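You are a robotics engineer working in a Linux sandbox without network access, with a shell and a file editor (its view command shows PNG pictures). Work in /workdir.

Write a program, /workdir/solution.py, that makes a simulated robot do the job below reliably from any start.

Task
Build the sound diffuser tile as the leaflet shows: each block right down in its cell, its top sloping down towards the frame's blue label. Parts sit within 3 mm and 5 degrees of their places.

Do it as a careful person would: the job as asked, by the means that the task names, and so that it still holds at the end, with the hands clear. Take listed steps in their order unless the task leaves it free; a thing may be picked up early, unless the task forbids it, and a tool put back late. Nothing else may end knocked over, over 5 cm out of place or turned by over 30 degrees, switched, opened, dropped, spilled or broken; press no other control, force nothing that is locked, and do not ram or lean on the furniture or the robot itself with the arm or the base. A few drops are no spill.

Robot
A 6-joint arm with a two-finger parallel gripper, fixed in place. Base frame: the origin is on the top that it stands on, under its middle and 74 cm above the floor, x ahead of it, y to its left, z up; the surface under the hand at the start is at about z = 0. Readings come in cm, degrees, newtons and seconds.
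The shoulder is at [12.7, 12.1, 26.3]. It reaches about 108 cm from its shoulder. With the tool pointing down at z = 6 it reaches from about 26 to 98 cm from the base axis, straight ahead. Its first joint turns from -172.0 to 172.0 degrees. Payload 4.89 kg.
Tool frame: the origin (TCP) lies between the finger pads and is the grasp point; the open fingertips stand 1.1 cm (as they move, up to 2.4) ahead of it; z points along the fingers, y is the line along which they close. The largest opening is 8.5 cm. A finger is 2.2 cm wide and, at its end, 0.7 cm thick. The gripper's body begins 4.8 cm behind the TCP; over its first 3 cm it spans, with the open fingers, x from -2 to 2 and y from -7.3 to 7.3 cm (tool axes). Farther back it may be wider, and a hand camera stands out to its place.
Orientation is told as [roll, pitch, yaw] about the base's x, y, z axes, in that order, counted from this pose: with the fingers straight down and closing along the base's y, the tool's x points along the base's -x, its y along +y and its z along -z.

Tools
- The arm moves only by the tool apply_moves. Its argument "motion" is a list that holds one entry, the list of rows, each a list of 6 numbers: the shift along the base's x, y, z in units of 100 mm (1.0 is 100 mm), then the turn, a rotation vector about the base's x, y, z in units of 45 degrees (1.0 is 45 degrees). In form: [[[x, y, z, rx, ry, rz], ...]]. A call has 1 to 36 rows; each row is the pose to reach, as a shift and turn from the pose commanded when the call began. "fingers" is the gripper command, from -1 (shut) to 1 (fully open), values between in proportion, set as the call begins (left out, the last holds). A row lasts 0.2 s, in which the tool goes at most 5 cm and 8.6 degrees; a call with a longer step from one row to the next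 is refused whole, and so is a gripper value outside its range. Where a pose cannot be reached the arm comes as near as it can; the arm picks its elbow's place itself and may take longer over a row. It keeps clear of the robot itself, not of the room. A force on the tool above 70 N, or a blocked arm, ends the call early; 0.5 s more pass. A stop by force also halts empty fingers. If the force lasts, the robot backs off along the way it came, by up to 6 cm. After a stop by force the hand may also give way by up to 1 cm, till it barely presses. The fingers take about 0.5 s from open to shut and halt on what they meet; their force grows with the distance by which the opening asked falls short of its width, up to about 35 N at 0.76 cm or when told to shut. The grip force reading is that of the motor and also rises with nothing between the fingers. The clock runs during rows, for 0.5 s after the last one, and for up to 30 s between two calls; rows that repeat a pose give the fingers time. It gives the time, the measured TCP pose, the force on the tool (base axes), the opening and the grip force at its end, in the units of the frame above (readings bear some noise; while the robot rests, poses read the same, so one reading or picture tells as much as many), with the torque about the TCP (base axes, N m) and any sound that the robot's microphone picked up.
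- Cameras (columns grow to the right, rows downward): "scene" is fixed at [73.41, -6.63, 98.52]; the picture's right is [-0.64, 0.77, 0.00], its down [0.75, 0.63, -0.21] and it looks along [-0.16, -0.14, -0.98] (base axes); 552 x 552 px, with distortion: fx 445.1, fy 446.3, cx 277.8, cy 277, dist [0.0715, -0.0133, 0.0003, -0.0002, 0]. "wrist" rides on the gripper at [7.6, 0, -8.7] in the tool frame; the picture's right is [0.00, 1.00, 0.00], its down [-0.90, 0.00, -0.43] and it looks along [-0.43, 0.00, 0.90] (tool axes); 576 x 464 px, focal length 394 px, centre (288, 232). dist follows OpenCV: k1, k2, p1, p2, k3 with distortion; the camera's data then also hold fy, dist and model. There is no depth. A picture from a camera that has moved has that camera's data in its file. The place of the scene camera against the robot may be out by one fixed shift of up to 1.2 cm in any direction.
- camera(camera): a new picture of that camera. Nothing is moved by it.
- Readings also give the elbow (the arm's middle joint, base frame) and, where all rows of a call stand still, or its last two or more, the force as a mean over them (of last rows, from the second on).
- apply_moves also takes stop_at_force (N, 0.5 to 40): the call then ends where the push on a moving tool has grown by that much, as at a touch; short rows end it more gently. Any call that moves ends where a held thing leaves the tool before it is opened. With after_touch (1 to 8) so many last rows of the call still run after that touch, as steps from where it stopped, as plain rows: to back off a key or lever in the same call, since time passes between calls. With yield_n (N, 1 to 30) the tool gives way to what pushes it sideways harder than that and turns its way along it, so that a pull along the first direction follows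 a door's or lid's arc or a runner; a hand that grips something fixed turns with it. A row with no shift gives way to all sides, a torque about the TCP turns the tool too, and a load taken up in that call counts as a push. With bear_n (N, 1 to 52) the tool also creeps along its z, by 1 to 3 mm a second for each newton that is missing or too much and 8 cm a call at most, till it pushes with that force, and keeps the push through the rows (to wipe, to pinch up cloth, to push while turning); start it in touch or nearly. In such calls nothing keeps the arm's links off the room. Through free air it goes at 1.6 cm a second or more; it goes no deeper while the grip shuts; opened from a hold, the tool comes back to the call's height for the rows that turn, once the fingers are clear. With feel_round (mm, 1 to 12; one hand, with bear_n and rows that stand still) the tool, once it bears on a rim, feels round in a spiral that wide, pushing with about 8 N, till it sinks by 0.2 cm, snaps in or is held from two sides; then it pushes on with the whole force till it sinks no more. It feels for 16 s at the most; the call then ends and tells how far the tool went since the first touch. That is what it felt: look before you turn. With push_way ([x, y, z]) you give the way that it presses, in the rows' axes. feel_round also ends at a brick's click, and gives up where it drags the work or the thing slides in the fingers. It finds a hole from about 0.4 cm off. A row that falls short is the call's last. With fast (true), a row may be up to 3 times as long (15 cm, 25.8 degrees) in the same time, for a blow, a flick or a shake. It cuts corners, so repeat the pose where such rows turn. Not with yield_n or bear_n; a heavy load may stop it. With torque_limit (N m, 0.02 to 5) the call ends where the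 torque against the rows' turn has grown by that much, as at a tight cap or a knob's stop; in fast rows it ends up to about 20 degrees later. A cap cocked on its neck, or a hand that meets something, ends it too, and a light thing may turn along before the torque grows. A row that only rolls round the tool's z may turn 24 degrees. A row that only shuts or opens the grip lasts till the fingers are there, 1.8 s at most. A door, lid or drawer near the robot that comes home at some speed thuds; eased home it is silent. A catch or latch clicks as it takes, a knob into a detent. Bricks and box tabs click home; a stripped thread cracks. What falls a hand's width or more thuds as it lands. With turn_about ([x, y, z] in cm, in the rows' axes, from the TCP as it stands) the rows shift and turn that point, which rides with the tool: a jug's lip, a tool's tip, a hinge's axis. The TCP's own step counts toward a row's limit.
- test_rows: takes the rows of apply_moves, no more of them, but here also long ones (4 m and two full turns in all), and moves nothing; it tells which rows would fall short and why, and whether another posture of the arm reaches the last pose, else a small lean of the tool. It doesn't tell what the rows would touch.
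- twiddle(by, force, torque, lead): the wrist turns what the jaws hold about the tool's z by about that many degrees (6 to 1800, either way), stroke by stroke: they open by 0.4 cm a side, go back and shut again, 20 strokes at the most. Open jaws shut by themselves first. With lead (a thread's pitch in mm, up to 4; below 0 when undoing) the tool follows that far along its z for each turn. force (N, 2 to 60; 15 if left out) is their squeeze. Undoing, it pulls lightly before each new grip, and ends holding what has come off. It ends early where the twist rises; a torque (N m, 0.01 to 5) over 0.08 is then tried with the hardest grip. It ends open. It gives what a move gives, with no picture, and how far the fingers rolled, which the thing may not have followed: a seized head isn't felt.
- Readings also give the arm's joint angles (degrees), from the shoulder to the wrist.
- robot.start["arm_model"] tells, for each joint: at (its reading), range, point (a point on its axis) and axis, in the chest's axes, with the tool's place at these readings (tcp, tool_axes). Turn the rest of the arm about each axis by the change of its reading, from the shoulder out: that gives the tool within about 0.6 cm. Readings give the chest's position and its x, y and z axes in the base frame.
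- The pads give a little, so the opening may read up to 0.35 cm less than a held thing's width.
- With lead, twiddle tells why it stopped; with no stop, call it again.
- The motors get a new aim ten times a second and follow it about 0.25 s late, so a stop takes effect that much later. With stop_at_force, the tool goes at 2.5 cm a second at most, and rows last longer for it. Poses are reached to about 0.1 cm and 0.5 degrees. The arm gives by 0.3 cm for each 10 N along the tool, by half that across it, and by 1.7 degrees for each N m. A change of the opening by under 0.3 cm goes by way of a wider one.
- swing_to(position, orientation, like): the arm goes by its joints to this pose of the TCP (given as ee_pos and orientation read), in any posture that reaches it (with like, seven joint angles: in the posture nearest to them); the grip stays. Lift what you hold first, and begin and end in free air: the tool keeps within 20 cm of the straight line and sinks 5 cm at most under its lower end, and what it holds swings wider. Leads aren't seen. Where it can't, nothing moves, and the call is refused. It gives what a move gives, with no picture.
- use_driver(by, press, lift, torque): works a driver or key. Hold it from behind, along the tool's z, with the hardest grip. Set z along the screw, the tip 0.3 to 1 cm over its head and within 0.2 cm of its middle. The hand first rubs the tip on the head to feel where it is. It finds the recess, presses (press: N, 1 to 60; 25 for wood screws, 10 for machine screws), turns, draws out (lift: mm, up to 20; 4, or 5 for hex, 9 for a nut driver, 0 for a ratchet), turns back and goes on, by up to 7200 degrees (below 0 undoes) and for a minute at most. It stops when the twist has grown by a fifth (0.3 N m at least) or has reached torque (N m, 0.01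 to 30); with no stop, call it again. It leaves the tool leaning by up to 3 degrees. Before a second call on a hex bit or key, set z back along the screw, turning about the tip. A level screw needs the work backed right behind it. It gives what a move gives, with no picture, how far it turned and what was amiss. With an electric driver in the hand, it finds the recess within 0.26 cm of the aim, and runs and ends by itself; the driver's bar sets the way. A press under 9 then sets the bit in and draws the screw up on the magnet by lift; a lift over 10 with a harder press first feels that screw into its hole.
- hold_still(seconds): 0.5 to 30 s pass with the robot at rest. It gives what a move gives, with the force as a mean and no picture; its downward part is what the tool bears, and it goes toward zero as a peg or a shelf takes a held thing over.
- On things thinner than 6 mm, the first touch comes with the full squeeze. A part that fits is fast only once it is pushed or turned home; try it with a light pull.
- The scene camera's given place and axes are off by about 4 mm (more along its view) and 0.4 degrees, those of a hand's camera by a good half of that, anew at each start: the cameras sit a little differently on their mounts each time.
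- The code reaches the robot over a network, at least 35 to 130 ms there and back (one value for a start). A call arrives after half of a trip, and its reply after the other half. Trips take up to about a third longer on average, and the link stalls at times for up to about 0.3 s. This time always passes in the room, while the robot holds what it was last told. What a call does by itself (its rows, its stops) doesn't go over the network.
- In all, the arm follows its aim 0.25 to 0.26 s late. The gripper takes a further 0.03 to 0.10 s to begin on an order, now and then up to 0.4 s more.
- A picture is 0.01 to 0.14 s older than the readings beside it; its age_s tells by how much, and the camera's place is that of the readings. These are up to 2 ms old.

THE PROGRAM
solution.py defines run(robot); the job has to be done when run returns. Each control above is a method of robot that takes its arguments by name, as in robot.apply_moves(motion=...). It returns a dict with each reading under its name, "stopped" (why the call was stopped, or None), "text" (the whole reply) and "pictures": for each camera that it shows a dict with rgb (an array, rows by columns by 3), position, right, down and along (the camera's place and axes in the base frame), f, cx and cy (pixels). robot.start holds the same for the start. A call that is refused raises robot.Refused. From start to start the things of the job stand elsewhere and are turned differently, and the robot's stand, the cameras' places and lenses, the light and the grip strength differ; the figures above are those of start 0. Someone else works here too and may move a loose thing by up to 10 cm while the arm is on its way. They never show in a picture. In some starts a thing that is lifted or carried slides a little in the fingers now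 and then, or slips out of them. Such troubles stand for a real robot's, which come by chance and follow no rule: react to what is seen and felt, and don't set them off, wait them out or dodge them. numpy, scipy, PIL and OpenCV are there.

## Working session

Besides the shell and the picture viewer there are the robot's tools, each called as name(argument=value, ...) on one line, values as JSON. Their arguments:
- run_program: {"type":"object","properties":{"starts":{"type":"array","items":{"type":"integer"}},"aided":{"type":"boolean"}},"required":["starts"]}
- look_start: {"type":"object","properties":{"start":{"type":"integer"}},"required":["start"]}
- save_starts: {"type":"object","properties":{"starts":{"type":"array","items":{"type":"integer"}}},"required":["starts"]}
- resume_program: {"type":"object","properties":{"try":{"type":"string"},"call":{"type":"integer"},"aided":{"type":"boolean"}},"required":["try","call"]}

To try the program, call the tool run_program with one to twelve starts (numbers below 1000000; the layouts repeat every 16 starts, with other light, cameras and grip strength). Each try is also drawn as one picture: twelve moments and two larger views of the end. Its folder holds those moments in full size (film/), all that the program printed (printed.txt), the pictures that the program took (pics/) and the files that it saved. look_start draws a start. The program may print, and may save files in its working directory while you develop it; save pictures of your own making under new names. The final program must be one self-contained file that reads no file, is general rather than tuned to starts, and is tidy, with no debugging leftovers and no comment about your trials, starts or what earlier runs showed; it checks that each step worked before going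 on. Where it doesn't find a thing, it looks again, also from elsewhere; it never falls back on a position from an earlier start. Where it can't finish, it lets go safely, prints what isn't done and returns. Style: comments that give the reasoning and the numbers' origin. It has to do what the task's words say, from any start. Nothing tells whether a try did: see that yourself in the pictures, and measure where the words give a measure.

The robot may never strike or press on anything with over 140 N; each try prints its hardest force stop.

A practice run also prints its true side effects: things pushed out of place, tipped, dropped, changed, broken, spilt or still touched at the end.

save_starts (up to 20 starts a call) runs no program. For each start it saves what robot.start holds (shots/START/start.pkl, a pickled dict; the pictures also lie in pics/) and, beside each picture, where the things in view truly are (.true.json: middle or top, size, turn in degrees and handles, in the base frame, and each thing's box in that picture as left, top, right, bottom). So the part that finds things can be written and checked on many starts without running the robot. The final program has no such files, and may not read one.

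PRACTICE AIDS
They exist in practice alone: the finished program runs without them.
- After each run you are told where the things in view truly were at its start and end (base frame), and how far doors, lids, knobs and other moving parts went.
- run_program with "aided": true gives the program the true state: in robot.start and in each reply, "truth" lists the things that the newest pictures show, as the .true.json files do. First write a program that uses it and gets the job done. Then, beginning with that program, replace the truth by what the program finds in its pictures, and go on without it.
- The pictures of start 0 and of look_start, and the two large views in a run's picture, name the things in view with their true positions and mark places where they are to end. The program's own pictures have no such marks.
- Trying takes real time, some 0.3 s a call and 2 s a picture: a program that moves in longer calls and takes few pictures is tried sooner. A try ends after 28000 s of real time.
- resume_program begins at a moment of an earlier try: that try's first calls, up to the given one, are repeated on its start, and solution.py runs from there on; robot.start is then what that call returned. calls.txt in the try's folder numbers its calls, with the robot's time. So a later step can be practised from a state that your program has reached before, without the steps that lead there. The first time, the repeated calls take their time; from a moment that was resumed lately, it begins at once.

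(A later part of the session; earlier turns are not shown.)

```bash
cd /workdir && cat src/c_vision.py
```

```text
# ---------------------------------------------------------------------------------------------
# Pictures.

def ramp(value, no, yes):
    return np.clip((value - no) / (yes - no), 0, 1)


def sample(image, pixels, border=cv2.BORDER_CONSTANT):
    """The image's values at pixel positions of any array shape."""
    flat = pixels.reshape(-1, 2).astype(np.float32).clip(-9999, 9999)
    padded = np.pad(flat, ((0, 1024 - len(flat) % 1024), (0, 0))).reshape(-1, 1024, 2)
    values = cv2.remap(image, padded, None, cv2.INTER_LINEAR, borderMode=border)
    return values.reshape((-1,) + image.shape[2:])[:len(flat)].reshape(pixels.shape[:-1] + image.shape[2:])


class Camera:
    """What is learnt about a camera: how it truly sits, and what colour the bench has in it."""

    def __init__(self, shift):
        self.spread = np.array([shift] * 3 + [0.4] * 3)  # how far its given pose may be off
        self.error = np.zeros(6)
        self.wood = None


class View:
    """One picture, undistorted, with its pose and a map of each colour that the job knows."""

    def __init__(self, picture, camera, tool, opening, on_hand):
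        self.camera, self.on_hand = camera, on_hand
        self.given = pose_of_axes(picture["position"], picture["right"], picture["down"], picture["along"])
        self.tool = self.given @ inverse(CAMERA_ON_TOOL) if on_hand else tool
        # OpenCV counts from the first pixel's middle, the camera's data from its corner.
        self.lens = np.array([[picture["f"], 0, picture["cx"] - 0.5],
                              [0, picture.get("fy", picture["f"]), picture["cy"] - 0.5], [0, 0, 1]])
        image = np.asarray(picture["rgb"], np.float32)
        if picture.get("dist") is not None:
            image = cv2.undistort(image, self.lens, np.asarray(picture["dist"], float))
        self.image = cv2.GaussianBlur(image, (0, 0), 0.7)
        self.open = self._unhidden(opening) * (image.max(2) > 0)
        self.colour = {name: share * self.open for name, share in self._colours().items()}

    def _unhidden(self, opening):
        """One where the robot doesn't stand in the camera's way."""
        hidden = np.zeros(self.image.shape[:2], np.uint8)
        if self.on_hand:
            hidden = self.outline(put(self.tool, np.array(finger_solids(opening)).reshape(-1, 3)).reshape(-1, 8, 3), 5)
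        else:
            _, balls, radii = arm_shape(self.tool[None])
            hand = put(self.tool, hand_points(round(opening))[::5])
            centres, radii = np.vstack([balls[0], hand]), np.r_[radii + 2.5, np.full(len(hand), 2.2)]
            depths = put(inverse(self.given), centres)[:, 2]
            for pixel, radius, depth in zip(self.project(centres), radii, depths):
                if depth > radius:
                    cv2.circle(hidden, tuple(int(p) for p in pixel), int(radius * self.lens[0, 0] / depth), 1, -1)
        hidden[:3] = hidden[-3:] = hidden[:, :3] = hidden[:, -3:] = 1
        return (1 - hidden).astype(np.float32)

    def _colours(self):
        """Colours are judged by log ratios against the bench's wood, so that light and cast drop out."""
        logs = np.log(self.image + 4)
        tone = np.dstack([logs[..., 0] - logs[..., 1], logs[..., 1] - logs[..., 2], logs[..., 1]])
        woody = (abs(tone[..., 0] - 0.3) < 0.22) & (abs(tone[..., 1] - 0.55) < 0.25) & (tone[..., 2] > 4.1)
        if self.camera.wood is None or woody.mean() > 0.3:
            self.camera.wood = np.median(tone[woody], 0) if woody.any() else np.array([0.27, 0.45, 4.85])
        red, warm, light = np.moveaxis((tone - self.camera.wood).astype(np.float32), 2, 0)
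        # Wood, white and black lie on one line of these ratios; teal and red lie to either side.
        aside = red - 0.55 * np.minimum(warm, 0.15)
        # Shade is lit by the wood around it and so looks warmer.
        warmth = warm + 0.2 * light
        plain = ramp(abs(aside), 0.24, 0.14)
        blue = ramp(warm, -0.62, -0.78)
        return {"yellow": ramp(warmth, 0.17, 0.33) * ramp(abs(red - 0.1), 0.35, 0.25) * ramp(light, -1.9, -1.5),
                "teal": ramp(aside, -0.16, -0.3) * ramp(warm, -0.62, -0.5) * ramp(light, -2.4, -2.0),
                "white": ramp(warmth, -0.09, -0.19) * plain * ramp(light, -1.45, -1.1) * (1 - blue),
                "red": ramp(aside, 0.18, 0.32) * ramp(warmth, 0.25, 0.1),
                "blue": blue,
                "paper": ramp(warm, -0.23, -0.28) * plain * ramp(light, -0.7, -0.4) * (1 - blue),
                "dark": ramp(light, -0.85, -1.2) * ramp(warmth, -0.2, -0.35) * ramp(abs(aside), 0.3, 0.2) * (1 - blue),
                "wood": ramp(abs(warmth), 0.22, 0.14) * plain * ramp(light, -1.2, -0.8)}

    def blank(self, solid):
        """Leaves out the pixels of a thing that has since been taken away."""
        rest = 1 - self.outline([solid], 2)
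        for image in (self.open, *self.colour.values()):
            image *= rest

    def share(self, colours):
        """The map of pixels that have any of these colours, or with "not" in front, none of them."""
        first, *names = ["", *colours.split()][colours.startswith("not "):]
        share = np.max([self.colour[name] for name in names], 0)
        return self.open - share if first else share

    def pose(self, error=None):
        error = self.camera.error if error is None else error
        return self.given @ pose(error[:3], error[3:])

    def project(self, points, error=None):
        """Pixels of points; those behind the camera land far outside the picture."""
        camera = self.pose(error)
        local = (points - camera[:3, 3]) @ (camera[:3, :3] @ self.lens.T)
        return np.where(local[..., 2:] > 0.5, local[..., :2] / np.maximum(local[..., 2:], 0.5), -5000)

    def outline(self, solids, grown=0):
        """A mask of the pixels that these solids cover."""
        mask = np.zeros(self.image.shape[:2], np.uint8)
        for solid in solids:
            pixels = self.project(solid)
            if pixels.min() <= -5000 and len(solid) == 8:
                pixels = self.project(skin(solid, 3.0))
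            pixels = pixels[pixels.min(1) > -5000]
            if len(pixels) > 2:
                cv2.fillConvexPoly(mask, cv2.convexHull(pixels.clip(-9999, 9999).round().astype(np.int32)), 1)
        return cv2.dilate(mask, np.ones((2 * grown + 1,) * 2, np.uint8))

    def nearest_edges(self, pixels, normals, reach, darkening):
        """How far along each normal the likeliest edge lies, and its contrast per pixel."""
        steps = np.arange(-reach - 2, reach + 3)
        line = pixels[:, None] + steps[:, None] * normals[:, None]
        sideways = normals[:, None, ::-1] * (1, -1)
        profile = sum(sample(self.image, line + side * sideways, cv2.BORDER_REPLICATE) for side in (-1.5, 0, 1.5)) / 3
        slope = (profile[:, 2:] - profile[:, :-2]) / 2
        contrast = np.where(darkening[:, None], np.maximum(-slope.sum(2), 0) / np.sqrt(3), np.linalg.norm(slope, axis=2))
        before, here, after = contrast[:, :-2], contrast[:, 1:-1], contrast[:, 2:]
        merit = np.where((here >= before) & (here > after), here * np.exp(-0.5 * (steps[2:-2] / reach) ** 2), 0)
        best = np.arange(len(pixels)), merit.argmax(1)
        before, here, after = before[best], here[best], after[best]
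        within_pixel = 0.5 * (before - after) / np.minimum(before - 2 * here + after, -1e-6)
        return steps[2:-2][best[1]] + within_pixel, np.where(merit[best] > 0, here, 0)


# ---------------------------------------------------------------------------------------------
# Fitting shapes to pictures: by colours for a wide search, then by edges for the last half millimetre.

ON_BENCH = np.array([1, 1, 0, 0, 0, 1])  # the ways in which a thing that rests on the bench can differ


def climb(score, where, pivot, spread, rounds=7, count=150):
    """The best-scoring pose near the given one, by random trials that close in on it."""
    mean, spread = np.zeros(6), np.asarray(spread, float)
    for _ in range(rounds):
        trials = mean + RANDOM.normal(size=(count, 6)) * spread
        trials[0] = mean
        scores = score(varied(where, trials, pivot))
        best = trials[np.argsort(-scores)[:count // 8]]
        mean, spread = best.mean(0), 0.75 * best.std(0) + 0.3 * spread
    return varied(where, best[0], pivot), scores.max()


def agreement(views, marks, poses):
    """For each pose and view, how well marks (point, colour) agree with it: -1 to 1, 0 if unseen."""
    total = np.zeros((len(poses), len(views)))
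    for colour in {colour for _, colour in marks}:
        points = put(poses, [point for point, its in marks if its == colour])
        for k, view in enumerate(views):
            total[:, k] += sample(2 * view.share(colour) - view.open, view.project(points)).sum(1)
    return total / len(marks)


def find_marks(views, marks, anchor, colour):
    """The flat pose that fits the marks best. Poses are tried that put the anchor, a point of the
    thing, on a patch of its rare colour."""
    seeds = []
    for view in views:
        pixels = np.argwhere(view.share(colour) > 0.6)[:, ::-1]
        camera = view.pose()
        rays = np.c_[pixels, np.ones(len(pixels))] @ inverse(view.lens).T @ camera[:3, :3].T
        rays = rays[rays[:, 2] < -0.2]
        seeds.append(camera[:2, 3] + rays[:, :2] / rays[:, 2:] * (anchor[2] - camera[2, 3]))
    seeds = np.unique(np.round(np.concatenate(seeds)), axis=0)
    if not len(seeds):
        return None, 0
    seeds = RANDOM.permutation(seeds)[:1200]
    yaws = np.arange(0, 360, 6.0)
    poses = (flat_pose(seeds[:, :1], seeds[:, 1:], yaws) @ pose((-anchor[0], -anchor[1], 0))).reshape(-1, 4, 4)

    def score(trials):
        return agreement(views, marks, trials).sum(1)

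    tops = poses[np.argsort(-score(poses))[:6]]
    where, _ = max((climb(score, top, top @ pose(anchor), ON_BENCH * (0.8, 0.8, 0, 0, 0, 4)) for top in tops),
                   key=lambda result: result[1])
    return where, agreement(views, marks, where[None]).max()


def fit_edges(views, edges, where, pivot, spread, visible, reaches=(4, 3, 2, 2), calibrate=False):
    """Moves a shape till its edges lie on those of the pictures. Gives the pose and the share of
    the visible edge points that found an edge. With calibrate, the camera's error is fitted too."""
    points, directions, darkening = edges
    camera = views[0].camera
    prior = np.r_[np.zeros(6), np.zeros(6) if calibrate else camera.error]
    scale = np.r_[spread, camera.spread * calibrate]
    state, free = np.r_[np.zeros(6), camera.error], np.flatnonzero(scale)

    def misses(trial):
        world = put(varied(where, trial[:6], pivot), points)
        return np.concatenate([(view.project(world[chosen], trial[6:]) * normals).sum(1) - offsets
                               for view, chosen, normals, offsets in found])

    for reach in reaches:
        now, found, expected = varied(where, state[:6], pivot), [], 0
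        world = put(now, points)
        for view in views:
            pixels = view.project(world, state[6:])
            chosen = np.flatnonzero((sample(view.open, pixels) > 0.99) & visible(view, now, world))
            ahead = view.project(put(now, points[chosen] + 0.1 * directions[chosen]), state[6:])
            normals = unit(ahead - pixels[chosen])[:, ::-1] * (1, -1)
            shifts, contrast = view.nearest_edges(pixels[chosen], normals, reach, darkening[chosen])
            clear = contrast > 2.5  # above the cameras' grain
            # Blur spreads a bright rim half a pixel into the dark beside it.
            offsets = (pixels[chosen] * normals).sum(1) + shifts - 0.5 * darkening[chosen]
            found.append((view, chosen[clear], normals[clear], offsets[clear]))
            expected += len(chosen)
        if expected < 20:
            return where, 0.0
        for _ in range(3):
            miss = misses(state)
            slopes = np.column_stack([(misses(state + 1e-3 * np.eye(12)[k]) - miss) / 1e-3 for k in free])
            # Neighbouring points err alike, so each counts as good to 1 px only; strays fade out.
            weights = 1 / (1 + (miss / (0.25 * reach)) ** 2)
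            state[free] -= np.linalg.solve(slopes.T * weights @ slopes + np.diag(scale[free] ** -2.0),
                                           slopes.T @ (weights * miss) + (state - prior)[free] / scale[free] ** 2)
    if calibrate:
        camera.error = state[6:]
    # An edge is met within 0.8 px, or from close by within the 0.3 mm by which edges are rounded.
    slack = max(0.8, 0.03 * views[0].lens[0, 0] / np.linalg.norm(views[0].pose()[:3, 3] - world.mean(0)))
    return varied(where, state[:6], pivot), np.exp(-0.5 * (misses(state) / slack) ** 2).sum() / expected


def in_sight(view, points, solids, margin=0.2):
    eye, seen = view.pose()[:3, 3], np.ones(len(points), bool)
    for solid in solids:
        seen &= ~hides(solid, points, eye, margin)
    return seen


@lru_cache
def block_edges(kind):
    shape = block_shape(kind)
    points, directions = along_lines(shape[EDGES[:, 0]], shape[EDGES[:, 1]])
    return points, directions, np.zeros(len(points), bool)


def freedom(kind, where):
    """How a fit may vary a block's pose: one that lies flat on the bench stays so."""
    flat = np.sort(abs(put(where, block_shape(kind))[:, 2]))[3] < 0.05
    return np.array([0.3, 0.3, 0.3, 3, 3, 3]) * (ON_BENCH if flat else 1)


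class BlockFit:
    """Compares a block with pictures, leaving out what other solids hide or might be taken for it."""

    def __init__(self, kind, views, near, solids, lookalikes):
        self.kind, self.views, self.solids, self.shape = kind, views, solids, block_shape(kind)
        self.counts, self.sums = [], []
        for view in views:
            eye = view.pose()[:3, 3]
            cloud = near + lattice(*[(-3, 0, 3)] * 3)
            fronts = [solid for solid in solids if hides(solid, cloud, eye, 0).any()
                      and np.linalg.norm(solid.mean(0) - eye) < np.linalg.norm(near - eye)]
            counts = view.open * (1 - view.outline(fronts + lookalikes, 1))
            self.counts.append(counts)
            self.sums.append(np.cumsum((2 * view.colour[kind] - 1) * counts, 1, dtype=np.float32))

    def cover(self, poses):
        """Pixels of the block's colour within its outline, less the others there. The sum over the
        outline's area is taken along its border (Green's theorem), for many poses at once."""
        total, steps = 0, (np.arange(8)[:, None] + 0.5) / 8
        for view, sums in zip(self.views, self.sums):
            pixels = view.project(put(poses, self.shape))
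            first, second = (pixels[:, FACES[:, k + 2]] - pixels[:, FACES[:, k]] for k in (0, 1))
            border = (first[..., 0] * second[..., 1] > first[..., 1] * second[..., 0]) @ FACE_EDGES
            a, b = pixels[:, EDGES[:, 0], None], pixels[:, EDGES[:, 1], None]
            means = sample(sums, a + steps * (b - a) - (0.5, 0), cv2.BORDER_REPLICATE).mean(2)
            total = total + (border * means * (b - a)[..., 0, 1]).sum(1) * (pixels.min((1, 2)) > -5000)
        return total

    def fill(self, where):
        """The share of the outline that has the block's colour, and the share that can be seen."""
        coloured = counted = 0.0
        seen = []
        for view, counts in zip(self.views, self.counts):
            inside = view.outline([put(where, self.shape)]) * counts
            coloured, counted = coloured + (inside * view.colour[self.kind]).sum(), counted + inside.sum()
            seen.append(sample(counts, view.project(put(where, skin(self.shape, 1.5)))).mean())
        return coloured / max(counted, 1), max(seen)

    def polish(self, where, pivot, spread, reaches=(4, 3, 2, 2)):
        """The pose that fits the edges, and a quality from 0 to 1."""
        def visible(view, now, points):
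            return in_sight(view, points, self.solids) & in_sight(view, points, [put(now, self.shape)], -0.01)

        close = [view for view in self.views if view.on_hand] or self.views
        where, support = fit_edges(close, block_edges(self.kind), where, pivot, spread, visible, reaches)
        return where, (support + self.fill(where)[0]) / 2

    def best_of(self, starts, spread, pivot=None, reaches=(4, 3, 2, 2)):
        """Of several starting poses, the one that fits best once it is polished, with its quality."""
        results = [self.polish(start, self.middle(start) if pivot is None else pivot, spread, reaches) for start in starts]
        covers = self.cover(np.array([where for where, _ in results]))
        # A pose that leaves some of the colour outside its outline may still meet all its edges.
        return results[np.argmax([quality for _, quality in results] + 0.5 * covers / max(covers.max(), 1))]

    def middle(self, where):
        return pose(put(where, self.shape).mean(0))

    def _search(self, starts, spread):
        climbed = sorted((climb(self.cover, start, self.middle(start), spread) for start in starts),
                         key=lambda result: -result[1])
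        return self.best_of([where for where, _ in climbed[:6]], spread, reaches=(6, 4, 3, 2, 2))

    def resting(self, near, faces):
        """The best pose on one of these faces. Each quarter turn gets its own trial, as they differ
        only by the slope."""
        starts, offsets = [], np.arange(-2, 2.1, 0.8)
        x, y, yaw = lattice(near[0] + offsets, near[1] + offsets, np.arange(0, 360, 10)).T
        for face in faces:
            poses = flat_pose(x, y, yaw) @ resting_poses(self.kind)[face]
            covers = self.cover(poses)
            quarters = (yaw - yaw[covers.argmax()] + 45) % 360 // 90
            starts += [poses[np.where(quarters == k, covers, -np.inf).argmax()] for k in range(4)]
        return self._search(starts, ON_BENCH * (0.5, 0.5, 0, 0, 0, 5))

    def leaning(self, near):
        """The best pose of any kind, for a block that has come down on other things."""
        turns = Rotation.random(6000, RANDOM).as_rotvec(degrees=True)
        poses = pose(near + RANDOM.normal(size=turns.shape), turns) @ pose(-self.shape.mean(0))
        spread = np.array([0.8, 0.8, 0.8, 12, 12, 12])
        tops = poses[np.argsort(-self.cover(poses))[:12]]
        where, _ = max((climb(self.cover, top, self.middle(top), spread, 12) for top in tops), key=lambda r: r[1])
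        # Poses that are alike but for the slope.
        alike = Rotation.create_group("O" if self.kind == "yellow" else "D4").as_rotvec(degrees=True)
        middle = self.shape.mean(0)
        where, quality = self._search(where @ pose(middle, alike) @ pose(-middle), spread / 2)
        points = put(where, skin(self.shape, 0.8))
        gap = min(distance_to(solid, points).min() for solid in self.solids)
        return where, quality * (-1.5 < gap < 0.5 and points[:, 2].min() > -0.5)  # it can't float

    def any_pose(self, near):
        """Upright if that fits well, else lying, else leaning. The freer fits have to do better, as
        they can mimic the others."""
        where, quality = self.resting(near, [0])
        for handicap, fit in ((0.03, lambda: self.resting(near, range(1, 6))), (0.06, lambda: self.leaning(near))):
            if quality < 0.82:
                other, its_quality = fit()
                if its_quality > quality + handicap:
                    where, quality = other, its_quality
        return where, quality

    def in_fingers(self, where, tool):
        """The pose of a held block. It may have slid along the pads, by its weight or by a push, and
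        swung a little. Its gloss spoils its colour from so close, so only edges guide the search."""
        pads, spread = tool @ pose((0, 0, 1.2)), np.array([0.3, 0.08, 0.3, 0.5, 3, 0.5])
        kept, quality = self.polish(where, pads, spread)
        slides = RANDOM.normal(size=(150, 6)) * (0.2, 0, 0, 0, 5, 0)
        ways = unit(UP * RANDOM.random((150, 1)) - tool[2, :3] * (1, 0, 1) * RANDOM.random((150, 1)))
        slides[:, :3] += ways * RANDOM.uniform(-1, 3, (150, 1))
        slid, its_quality = self.best_of(varied(where, slides, pads), spread, pads, (10, 6, 4, 2, 2))
        return (slid, its_quality) if its_quality > quality + 0.03 else (kept, quality)


def bench_top(views, leaflet):
    """Points of the bench, a centimetre apart: the convex hull of the largest patch of wood."""
    x, y = np.arange(-70, 71), np.arange(-62, 17)
    points = put(leaflet, lattice(x, y, [0]))
    wood = sum(sample(2 * view.colour["wood"] - view.open, view.project(points)) for view in views)
    wood = cv2.morphologyEx((wood > 0.3).astype(np.uint8).reshape(len(x), len(y)), cv2.MORPH_OPEN, np.ones((3, 3)))
    patches, _ = cv2.findContours(wood, cv2.RETR_EXTERNAL, cv2.CHAIN_APPROX_SIMPLE)
    if not patches:
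        raise Setback("the bench can't be made out")
    return points[cv2.fillConvexPoly(0 * wood, cv2.convexHull(max(patches, key=cv2.contourArea)), 1).ravel() > 0]


def find_clutter(views, top, known):
    """Boxes round whatever else stands on the bench: places where no view looks through to its wood."""
    points = top + 5 * UP  # shadows lie lower, and so do things that only the fingertips could meet
    hidden = seen = 0
    for view in views:
        counts = view.open * view.outline([top]) * (1 - view.outline(known, 4))
        hidden = hidden + sample(counts * (1 - view.colour["wood"]), view.project(points))
        seen = seen + sample(counts, view.project(points))
    apart = np.all([distance_to(solid, top + UP) > 2.5 for solid in known], 0)
    squares, hits = np.unique(top[apart & (hidden > np.maximum(0.8 * seen, 0.8)), :2] // 3 * 3, axis=0, return_counts=True)
    return [box((x, x + 3), (y, y + 3), (0, 12)) for x, y in squares[hits > 1]]


def colour_spots(kind, views, points, known):
    """Those points, best first, around which the views agree on the kind's colour."""
    ball = np.vstack([np.eye(3), -np.eye(3)]) * 1.3
    shares, seen = [], []
    for view in views:
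        counts = view.open * (1 - view.outline(known, 1))
        pixels = view.project(points[:, None] + ball)
        shares.append(sample(view.colour[kind] * counts, pixels).mean(1))
        seen.append(sample(counts, pixels).mean(1))
    # One view alone can't tell how far off a patch of colour is.
    votes = np.sum(shares, 0) / np.maximum(np.sum(seen, 0), min(len(views), 2)) + 0.02 * np.sum(shares, 0)
    spots = []
    while len(spots) < 6 and votes.max() > 0.45:
        nearby = np.linalg.norm(points - points[votes.argmax()], axis=1)
        spots.append(points[(nearby < 3) & (votes > 0.9 * votes.max())].mean(0))
        votes[nearby < 4.5] = 0
    return spots


def find_leaflet(views):
    """Looks for what any such leaflet shows: a map of coloured cells in a brown border, on a sheet
    of white paper that stands on wood. Places are told along and up the sheet."""
    def ring(x, y):
        return [point for side in (-1, 1) for point in [*lattice([side * x], np.linspace(-y, y, 5)),
                                                        *lattice(np.linspace(-x, x, 6), [side * y])]]

    marks = [(on_map(cell) + offset, "yellow teal red dark") for cell in CELLS for offset in lattice(*[(-0.7, 0.7)] * 2)]
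    marks += [(MAP_MIDDLE + point, "not paper") for point in ring(6.3, 4.7)]
    marks += [(MAP_MIDDLE + point, "paper") for point in ring(7.6, 5.75)]
    marks += [((0, 15) + point, "paper") for point in ring(20.3, 14.4)]
    marks += [((0, 15) + point, "not paper") for point in ring(21.8, 15.8)]
    marks = [(on_sheet(*point), colour) for point, colour in marks]
    return find_marks(views, marks, on_sheet(*MAP_MIDDLE), "yellow teal red")


def read_map(views, leaflet):
    """The kind of block for each cell that gets one, or None if a cell can't be made out."""
    plan = {}
    for cell in CELLS:
        points = put(leaflet, [on_sheet(*point) for point in on_map(cell) + lattice(*[(-0.4, 0, 0.4)] * 2)])
        shares = {name: sum(sample(view.colour[name], view.project(points)).mean() for view in views)
                  for name in [*HEIGHT, "dark"]}
        shares["white"] -= shares["dark"]  # printed black is no darker than a white block's shaded side
        second, best = sorted(shares, key=shares.get)[-2:]
        seen = sum(sample(view.open, view.project(points)).mean() for view in views)
        if shares[best] - shares[second] < 0.4 * max(seen, 1):
            return None
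        if best != "dark":
            plan[cell] = best
    return plan


def tile_marks(placed):
    """What the frame shows with these cells filled."""
    marks = [((along, -FRAME_Y + LABEL_WIDTH / 2, RIM), "blue") for along in np.linspace(-5.3, 5.3, 12)]
    marks += [((along, side * (FRAME_Y - WALL / 2), RIM), "wood") for along in (-9, -7, 7, 9) for side in (-1, 1)]
    marks += [((side * (FRAME_X - WALL / 2), along, RIM), "wood") for along in (-6, -2, 2, 6) for side in (-1, 1)]
    for cell in CELLS:
        height, colour = (HEIGHT[placed[cell]] - 0.5, placed[cell]) if cell in placed else (0.7, "dark")
        marks += [(point, colour) for point in put(cell_pose(cell), lattice((-0.9, 0.9), (-0.9, 0.9), (height,)))]
    return marks


def tile_agreement(views, frame, placed):
    return agreement(views, tile_marks(placed), frame[None]).max()


def fit_tile(views, frame, placed, solids, spread, reaches=(6, 4, 3, 2, 2), calibrate=False):
    """Fits the frame by the rims of its empty cells, its outline, its label and the blocks in it."""
    def ring(corners, **spacing):
        return along_lines(corners, np.roll(corners, -1, axis=0), **spacing)

    rim = box((-CELL / 2, CELL / 2), (-CELL / 2, CELL / 2), (RIM - FLOOR,) * 2)[:4]
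    label = box((-LABEL_X, LABEL_X), (-FRAME_Y, LABEL_WIDTH - FRAME_Y), (RIM,) * 2)[:4]
    parts = [ring(put(cell_pose(cell), rim), spacing=0.55, end_gap=0.6) for cell in CELLS if cell not in placed]
    rims = sum(len(points) for points, _ in parts)
    parts += [ring(FRAME_SHAPE[4:], spacing=0.6), ring(label, end_gap=0.25)]
    parts += [(put(cell_pose(cell), block_edges(kind)[0][::2]), block_edges(kind)[1][::2]) for cell, kind in placed.items()]
    points, directions = (np.concatenate(column) for column in zip(*parts))
    on_rim = np.arange(len(points)) < rims
    above_rim = points[:, 2] > RIM - 0.01
    points[on_rim & (abs(points[:, :2]) < (FRAME_X - 1.5, FRAME_Y - 1.5)).all(1), 2] = DIVIDER

    def visible(view, now, world):
        own = [put(now @ cell_pose(cell), block_shape(kind)) for cell, kind in placed.items()]
        # Where a cell's wall shows as a thin strip, its upper and lower edges blur into one.
        pixels = view.project(world)
        normals = unit(view.project(put(now, points + 0.1 * directions)) - pixels)[:, ::-1] * (1, -1)
        wall = ((view.project(world - (RIM - FLOOR) * UP) - pixels) * normals).sum(1)
        blurred = on_rim & (wall > 0) & (wall < 5)
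        return above_rim & ~blurred & in_sight(view, world, solids) & in_sight(view, world, own, -0.01)

    return fit_edges(views, (points, directions, on_rim), frame, frame, spread, visible, reaches, calibrate)
```

```bash
cd /workdir && cat src/d_arm.py src/e_plan.py
```

```text
# ---------------------------------------------------------------------------------------------
# Driving the robot.

class Arm:
    def __init__(self, robot):
        self.robot = robot
        self.cameras = {"scene": Camera(0.9), "wrist": Camera(0.3)}
        self._read(robot.start)
        self.squeezing = False
        # Rows count from the pose last commanded, which no reading gives. After a push it lies some
        # millimetres off the measured one, so it is taken as a running mean of readings in free air.
        self.aim, self.readings = self.tool, 1

    def _read(self, reply):
        turn = Rotation.from_euler("xyz", reply["orientation"], degrees=True).as_rotvec(degrees=True)
        self.tool = pose(reply["ee_pos"], turn) @ TOOL_DOWN
        self.opening = reply["gripper_width"]
        self.force = np.array(reply.get("mean force", reply["contact_force"]))
        self.reply = reply

    def follow(self, path, opening=None, **options):
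        """Runs the tool through these poses and lets it settle. False if it didn't get there."""
        path = np.array([*path, path[-1]])
        if opening is not None:
            options["fingers"] = float(np.clip(2 * opening / FULL_OPENING - 1, -1, 1))
            self.squeezing = opening == 0
        # Twenty rows turn by under 180 degrees, so their rotation vectors stay unambiguous.
        for part in np.array_split(path, (len(path) + 19) // 20):
            rows = np.hstack([(part - self.aim)[:, :3, 3] / 10, turn_of(part @ inverse(self.aim)) / 45])
            try:
                reply = self.robot.apply_moves(motion=[rows.tolist()], **options)
            except self.robot.Refused as refusal:
                raise Setback(f"a move was refused ({refusal})") from refusal
            self._read(reply)
            self.aim = part[-1]
            if reply["stopped"] or "bear_n" in options or gap_between(self.tool, self.aim) > 1.2:
                self.aim, self.readings = self.tool, 0
                return False
        if np.linalg.norm(self.force) < 2:
            self.readings += 1
            self.aim = between(self.aim, self.tool, 1 / self.readings)
        return True

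    def go(self, goal, step=3.0, **options):
        return self.follow(straight(self.aim, goal, step), **options)

    def grip(self, opening):
        self.follow([self.aim], opening)

    def look(self, name="wrist"):
        reply = self.robot.camera(camera=name)
        self._read(reply)
        return View(reply["pictures"][name], self.cameras[name], self.tool, self.opening, name == "wrist")


# ---------------------------------------------------------------------------------------------
# Planning.

SAFE_HEIGHT = 14.0  # above a block wherever it may have been put, and the bench's other things
HOVER = 8.0  # how far short of a grip the hand stops to look; the whole block is then in view
PLAY_TO_TAKE, PLAY_TO_LEAVE = 1.0, 0.5  # between each open finger and the block

Grip = namedtuple("Grip", "pose width cost")  # the tool's pose in the block's own axes
Move = namedtuple("Move", "block grip goal cell")  # without a cell, the goal is a place on the bench


def room(tools, points, solids):
    """The least distance that the arm and these points of the hand keep from the solids and the bench."""
    tools = np.reshape(tools, (-1, 4, 4))
    if not reachable(tools).all():
        return -np.inf
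    _, balls, radii = arm_shape(tools)
    least = 4.0  # more makes no difference
    for cloud, size in ((put(tools, points), 0), (balls, radii)):
        from_post = np.linalg.norm(cloud[..., :2] - POST, axis=-1) - POST_RADIUS
        least = min(least, (np.minimum(cloud[..., 2], from_post) - size).min())
        low, high = cloud.min(1) - np.max(size) - least, cloud.max(1) + np.max(size) + least
        for solid in solids:
            near = ((low < solid.max(0)) & (high > solid.min(0))).all(1)
            if near.any():
                least = min(least, (distance_to(solid, cloud[near]) - size).min())
    return least


def way_out(tool, points, height):
    """The pose above this one at which the points are that high, drawn in if the arm can't reach it."""
    rise = max(0, height - put(tool, points)[:, 2].min())
    inwards = unit((SHOULDER - tool[:3, 3]) * (1, 1, 0))
    options = pose(rise * UP + np.outer((0, 3, 7, 15), inwards)) @ tool
    return options[reachable(options).argmax()]


def route(start, goal, points, solids):
    """A clear path that goes up, across and down, or None."""
    margin = min(1.2, room(start, points, solids), room(goal, points, solids)) - 0.3
    for height in SAFE_HEIGHT + np.array([1, 4, 9, 16, 25]):
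        first, last = way_out(start, points, height), way_out(goal, points, height)
        if reachable(np.array([first, last])).all():
            up, across, down = straight(start, first), by_joints(first, last), straight(last, goal)
            if (put(across, points)[..., 2].min() > SAFE_HEIGHT and room(across, points, solids) > max(margin, 0.5)
                    and room([*up, *down], points, solids) > margin):
                return np.concatenate([up, across, down])
    return None


def viewpoints(target, distance, side, now, points, solids):
    """Clear tool poses from which the hand camera sees the target, best those from the given side."""
    yaw, lean, farther = lattice(np.arange(0, 360, 15), (-30, -15, 0, 12, 24), (1, 1.3)).T
    tools = flat_pose(0, 0, yaw) @ pose(turn=np.outer(lean, (0, 1, 0))) @ TOOL_DOWN
    cameras = tools @ CAMERA_ON_TOOL
    rays = cameras[:, :3, :3] @ unit(np.array([0, -0.12, 1]))  # the fingers hide the picture's lower part
    eyes = target - distance * farther[:, None] * rays
    tools = pose(eyes - cameras[:, :3, 3]) @ tools
    turning = abs(arm_shape(tools)[0] - arm_shape(now[None])[0]).max(1)
    cost = np.degrees(np.arccos((-rays @ unit(side)).clip(-1, 1))) + 0.03 * turning + 0.15 * abs(lean) + 40 * farther
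    for k in sorted(np.flatnonzero(reachable(tools, 4)), key=cost.__getitem__):
        if (put(tools[k], points)[:, 2].min() > SAFE_HEIGHT and room(tools[k], points, solids) > 3
                and not any(hides(solid, np.array([target - 5 * rays[k]]), eyes[k], 0) for solid in solids)):
            yield tools[k]


@lru_cache
def grips(kind):
    """Ways to hold a block. Best are the two sides beside the slope, which are equally high. The
    shallow grip is for the tile: it ends 0.35 cm above a neighbour that is one size shorter. A grip
    across the corners is the last resort for a block that is hard to get at."""
    found = []
    for around, tilt, (depth, cost) in itertools.product(range(0, 360, 45), range(-165, 181, 15),
                                                         ((1.6, 0), (0.75, 5), (HEIGHT[kind] / 2, 12))):
        width, extra = {90: (4.5, 0), 0: (4.5, 20)}.get(around % 180, (6.3, 100))
        if (extra and depth < 1) or (width > 5 and abs(tilt) > 60):
            continue
        # The fingertips reach 1 cm beyond a point on the block's axis.
        at = pose((0, 0, HEIGHT[kind] - depth), around * UP) @ pose(turn=(0, tilt, 0)) @ TOOL_DOWN
        grip = Grip(at @ pose((0, 0, 1.0 - fingertip(width))), width, cost + extra)
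        if distance_to(block_shape(kind), put(grip.pose, hand_points(width + 1))).min() > 0.3:
            found.append(grip)
    return found


def tilt_of(tool):
    return np.degrees(np.arccos(np.clip(-tool[2, 2], -1, 1)))


def backed_off(tool, distance):
    return tool @ pose(np.multiply.outer(distance, -UP))


def has_room(where, grip, play, solids, margin):
    """Whether the hand can come to a block at that pose, and leave with it or without it."""
    tool = where @ grip.pose
    empty, loaded = backed_off(tool, np.linspace(0, HOVER, 5)), raised(tool, np.linspace(0, 4, 3))
    return (tilt_of(tool) < 65 and reachable(np.concatenate([empty, loaded]), 10 * min(margin, 0.25)).all()
            and room(loaded, hand_points(grip.width), solids) > min(margin, 0.25)
            and room(empty, hand_points(grip.width + 2 * play), solids) > margin)


class Bench:
    """What the robot knows of its surroundings, and what it can do there."""

    def __init__(self):
        self.leaflet = self.frame = None
        self.plan, self.placed = {}, {}  # the kind of block for each cell, and in each cell
        self.loose, self.clutter, self.views = [], [], []
        self.caprice = 0  # random cost, so that a way that has failed isn't taken again and again

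    @property
    def furniture(self):
        return [PLATE] + [put(self.leaflet, shape) for shape in (RISER_SHAPE, SHEET_SHAPE, WALL_SHAPE)]

    def blocks(self, *without):
        """All blocks but these loose ones and the ones in these cells."""
        seated = [Block(kind, self.frame @ cell_pose(cell)) for cell, kind in self.placed.items() if cell not in without]
        return seated + [block for block in self.loose if block not in without]

    def solids(self, *without):
        return self.furniture + [put(self.frame, FRAME_SHAPE)] + [block.solid for block in self.blocks(*without)]

    def open_cells(self):
        """The cells still to be filled, in the leaflet's order."""
        return [cell for kind in HEIGHT for cell in self.plan if self.plan[cell] == kind and cell not in self.placed]

    @property
    def due(self):
        return self.plan[self.open_cells()[0]]

    def remove(self, block):
        self.loose.remove(block)
        for view in self.views:
            view.blank(block.solid)

    def block_fit(self, kind, views, near, without=None):
        lookalikes = [block.solid for block in self.blocks(without) if block.kind == kind]
        return BlockFit(kind, views, near, self.solids(without), lookalikes + [put(self.leaflet, SHEET_SHAPE)])

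    def is_seated(self, cell, views):
        """Whether the views show the cell's block right down and sloping the right way. A block
        that is counted as placed stays so where taller ones hide it."""
        seat, kind = self.frame @ cell_pose(cell), self.plan[cell]
        fit = self.block_fit(kind, views, Block(kind, seat).middle, cell)
        where, quality = fit.best_of(quarter_turns(seat), np.array([0.05, 0.05, 0.3, 2, 2, 1]), seat)
        note("seat", cell, quality, fit.fill(seat), (inverse(seat) @ where)[:3, 3], angle_between(where, seat), np.array([fit.polish(t, seat, np.array([0.05, 0.05, 0.3, 2, 2, 1]))[1] for t in quarter_turns(seat)]))
        if cell in self.placed and fit.fill(seat)[1] < 0.5:
            return True
        return quality > 0.6 and in_place(where, seat)

    def find_blocks(self):
        """Finds the loose blocks and the clutter in the survey's views. Gives the kinds still missing."""
        self.loose = []
        wanted = [self.plan[cell] for cell in self.open_cells()]
        area = bench_top(self.views, self.leaflet)
        # White comes last, as other things look like it; fallen blocks are sought only if some are missing.
        for fallen, kind in itertools.product((False, True), ("red", "teal", "yellow", "white")):
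            if kind not in wanted:
                continue
            heights = np.arange(SIDE / 2, 12, 1.5) if fallen else [HEIGHT[kind] / 2]
            points = np.concatenate([area + height * UP for height in heights])
            on_tile = distance_to(put(self.frame, FRAME_SHAPE), points * (1, 1, 0)) < 1
            points = points[((points[:, 2] < 6) | on_tile) & np.all([distance_to(solid, points) > 1 for solid in self.solids()], 0)]
            known = [put(self.leaflet, SHEET_SHAPE)] + [block.solid for block in self.blocks()]
            found = []
            for spot in colour_spots(kind, self.views, points, known):
                if all(distance_to(block.solid, spot) > 0.5 for block in self.loose):
                    fit = self.block_fit(kind, self.views, spot)
                    where, quality = fit.any_pose(spot) if fallen else fit.resting(spot, [0])
                    if quality > 0.66:
                        found.append((quality, Block(kind, where, self.views)))
                        self.loose.append(found[-1][1])
            for _, block in sorted(found, key=lambda result: -result[0]):
                if kind in wanted:
                    wanted.remove(kind)
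                else:
                    self.loose.remove(block)
        # A block that slipped out over its cell may have dropped right in.
        for block, cell in itertools.product(list(self.loose), self.open_cells()):
            if block.kind == self.plan[cell] and in_place(block.pose, self.frame @ cell_pose(cell)):
                self.loose.remove(block)
                self.placed[cell] = block.kind
        self.clutter = find_clutter(self.views, area, self.solids())
        return wanted

    def free_spots(self, block):
        """Places on bare wood, with room all round for the hand; the nearest come first."""
        spots = put(self.leaflet, lattice(np.arange(-45, 46, 3), np.arange(-48, -11, 3), [0]))
        reach = np.linalg.norm(spots[:, :2] - SHOULDER[:2], axis=1)
        gaps = np.min([distance_to(solid, spots + UP) for solid in self.solids(block)], 0)
        patches = (spots[:, None] + lattice(*[np.arange(-6, 7, 2)] * 2, [0])).reshape(-1, 3)
        wood = seen = 0
        for view in self.views:
            visible = in_sight(view, patches, self.solids(), 0.5)
            wood = wood + visible * sample(view.colour["wood"], view.project(patches))
            seen = seen + visible * sample(view.open, view.project(patches))
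        bare = (wood > 0.6 * np.maximum(seen, 1)).reshape(len(spots), -1).mean(1) > 0.95
        cost = np.linalg.norm(spots - block.middle, axis=1) + np.linalg.norm(spots - self.frame[:3, 3], axis=1) - 4 * gaps.clip(0, 10)
        cost += self.caprice * RANDOM.random(len(spots))
        return [spots[k] for k in np.argsort(cost) if bare[k] and gaps[k] > 6.5 and 38 < reach[k] < 82]

    def ways_to_take(self, block):
        """The grips that can be had on a block where it is, best first."""
        solids = self.solids(block) + self.clutter
        ranked = sorted(grips(block.kind), key=lambda grip: grip.cost + 1.5 * tilt_of(block.pose @ grip.pose)
                        + self.caprice * RANDOM.random())
        return (grip for grip in ranked if has_room(block.pose, grip, PLAY_TO_TAKE, solids, 0.5))

    def fits_cell(self, kind, grip, goal, solids, margin=0.25):
        """Whether a block that is held so can be lowered into its cell; the push has to be nearly along the fingers."""
        shaft = put(raised(goal, np.array([2.0, 8.0])), skin(block_shape(kind), 2.0))
        return (grip.width < 5 and tilt_of(goal @ grip.pose) < 32
                and min(distance_to(solid, shaft).min() for solid in self.furniture) > margin
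                and has_room(goal, grip, PLAY_TO_LEAVE, solids, margin))

    def move_to_cell(self, block, ways, margin=0.25):
        for grip in ways:
            for cell in self.open_cells():
                goal = self.frame @ cell_pose(cell)
                if self.plan[cell] == block.kind and self.fits_cell(block.kind, grip, goal, self.solids(block), margin):
                    return Move(block, grip, goal, cell)
        return None

    def move_aside(self, block, ways, keep_clear=()):
        """A move that stands the block up at a free spot, where it can be gripped anew from straight
        above. A block that is upside down is first laid on a side."""
        solids, ways = self.solids(block) + self.clutter + list(keep_clear), list(itertools.islice(ways, 16))
        spots = [spot for spot in self.free_spots(block) if all(distance_to(solid, spot + UP) > 6.5 for solid in keep_clear)]
        faces = [rest for rest in resting_poses(block.kind) if rest[2, 2] > min(block.pose[2, 2] + 0.5, 0.9)]
        best_grips = [grip for grip in grips(block.kind) if grip.cost == 5 and tilt_of(grip.pose) < 1]
        for rest, grip in itertools.product(faces, ways):
            if tilt_of(rest @ grip.pose) > 62:
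                continue
            for spot in spots[:10]:
                goals = flat_pose(spot[0], spot[1], np.arange(0, 360, 20.0)) @ rest
                turning = abs(arm_shape(goals @ grip.pose)[0] - arm_shape((block.pose @ grip.pose)[None])[0]).sum(1)
                for goal in goals[np.argsort(turning)]:
                    if has_room(goal, grip, PLAY_TO_TAKE, solids, 0.5) and (
                            rest[2, 2] < 0.9 or all(has_room(goal, best, PLAY_TO_TAKE, solids, 0.7) for best in best_grips)):
                        return Move(block, grip, goal, None)
        return None

    def next_move(self):
        """Sets in a block of the kind that is due if it can; else makes that possible."""
        kind = self.due
        due = sorted((block for block in self.loose if block.kind == kind),
                     key=lambda block: gap_between(block.pose, self.frame) + self.caprice * RANDOM.random())
        # Whatever has fallen on the tile goes first.
        for block in self.loose:
            if distance_to(put(self.frame, FRAME_SHAPE), skin(block.solid, 1.0) * (1, 1, 0)).min() < -0.5:
                due.insert(0, block)
                move = self.move_aside(block, self.ways_to_take(block))
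                if move:
                    return move
        for choose in (self.move_to_cell, self.move_aside):
            for block in due:
                move = block.kind == kind and choose(block, self.ways_to_take(block))
                if move:
                    return move
        for block in due:
            neighbours = [other for other in self.loose if other is not block and gap_between(other.pose, block.pose) < 16]
            for other in sorted(neighbours, key=lambda other: gap_between(other.pose, block.pose)):
                move = self.move_aside(other, self.ways_to_take(other), [block.solid, other.solid])
                if move:
                    return move
        if due and self.clutter:  # its boxes are coarse, and the hand comes down by feel
            self.clutter = []
            return self.next_move()
        raise Setback(f"no {kind} block can be gripped")

    def frame_has_room(self, frame):
        """Whether every open cell could be filled from straight above with the frame at that pose."""
        return all(any(self.fits_cell(self.plan[cell], grip, frame @ cell_pose(cell), self.furniture)
                       for grip in grips(self.plan[cell]) if grip.cost == 5 and tilt_of(grip.pose) < 1)
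                   for cell in self.open_cells())

    def better_frame_pose(self):
        """The nearest pose of the frame that has room, with 0.4 cm to spare towards the leaflet."""
        changes = lattice((0, -2, 2), np.arange(-12, 0, 0.5), [0], [0], [0], (0, -8, 8, -16, 16))
        cost = np.linalg.norm(changes[:, :2], axis=1) + 0.04 * abs(changes[:, 5])
        pivot = flat_pose(*self.frame[:2, 3], yaw_of(self.leaflet))
        for change in changes[np.argsort(cost)]:
            if self.frame_has_room(varied(self.frame, change, pivot)):
                goal = varied(self.frame, change - (0, 0.4, 0, 0, 0, 0), pivot)
                if self.frame_has_room(goal):
                    return goal
        raise Setback("there is no room for the hand over the frame")

    def wall_grip(self, goal):
        """A tool pose in the frame's axes that pinches its outer wall at an empty cell, as far
        ahead in the way of the pull as may be."""
        solids = self.furniture + [block.solid for block in self.blocks()]
        options = []
        for (row, column), flip in itertools.product(CELLS, (0, 180)):
            x, y = cell_pose((row, column))[:2, 3]
            if (row, column) not in self.placed:
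                if row in (0, ROWS - 1):
                    options.append(flat_pose(x, np.sign(y) * (FRAME_Y - WALL / 2), flip))
                if column in (0, COLUMNS - 1):
                    options.append(flat_pose(np.sign(x) * (FRAME_X - WALL / 2), y, 90 + flip))
        pull = (inverse(self.frame) @ goal)[:3, 3]
        for option in sorted(options, key=lambda option: -unit(option[:3, 3]) @ pull):
            grip = raised(option @ TOOL_DOWN, FLOOR + 0.45 + fingertip(WALL))
            tools = np.concatenate([raised(frame @ grip, np.linspace(0, HOVER, 5)) for frame in (self.frame, goal)])
            if reachable(tools, 2.5).all() and room(tools, hand_points(3.0), solids) > 0.6:
                return grip
        raise Setback("the frame can't be gripped")
```

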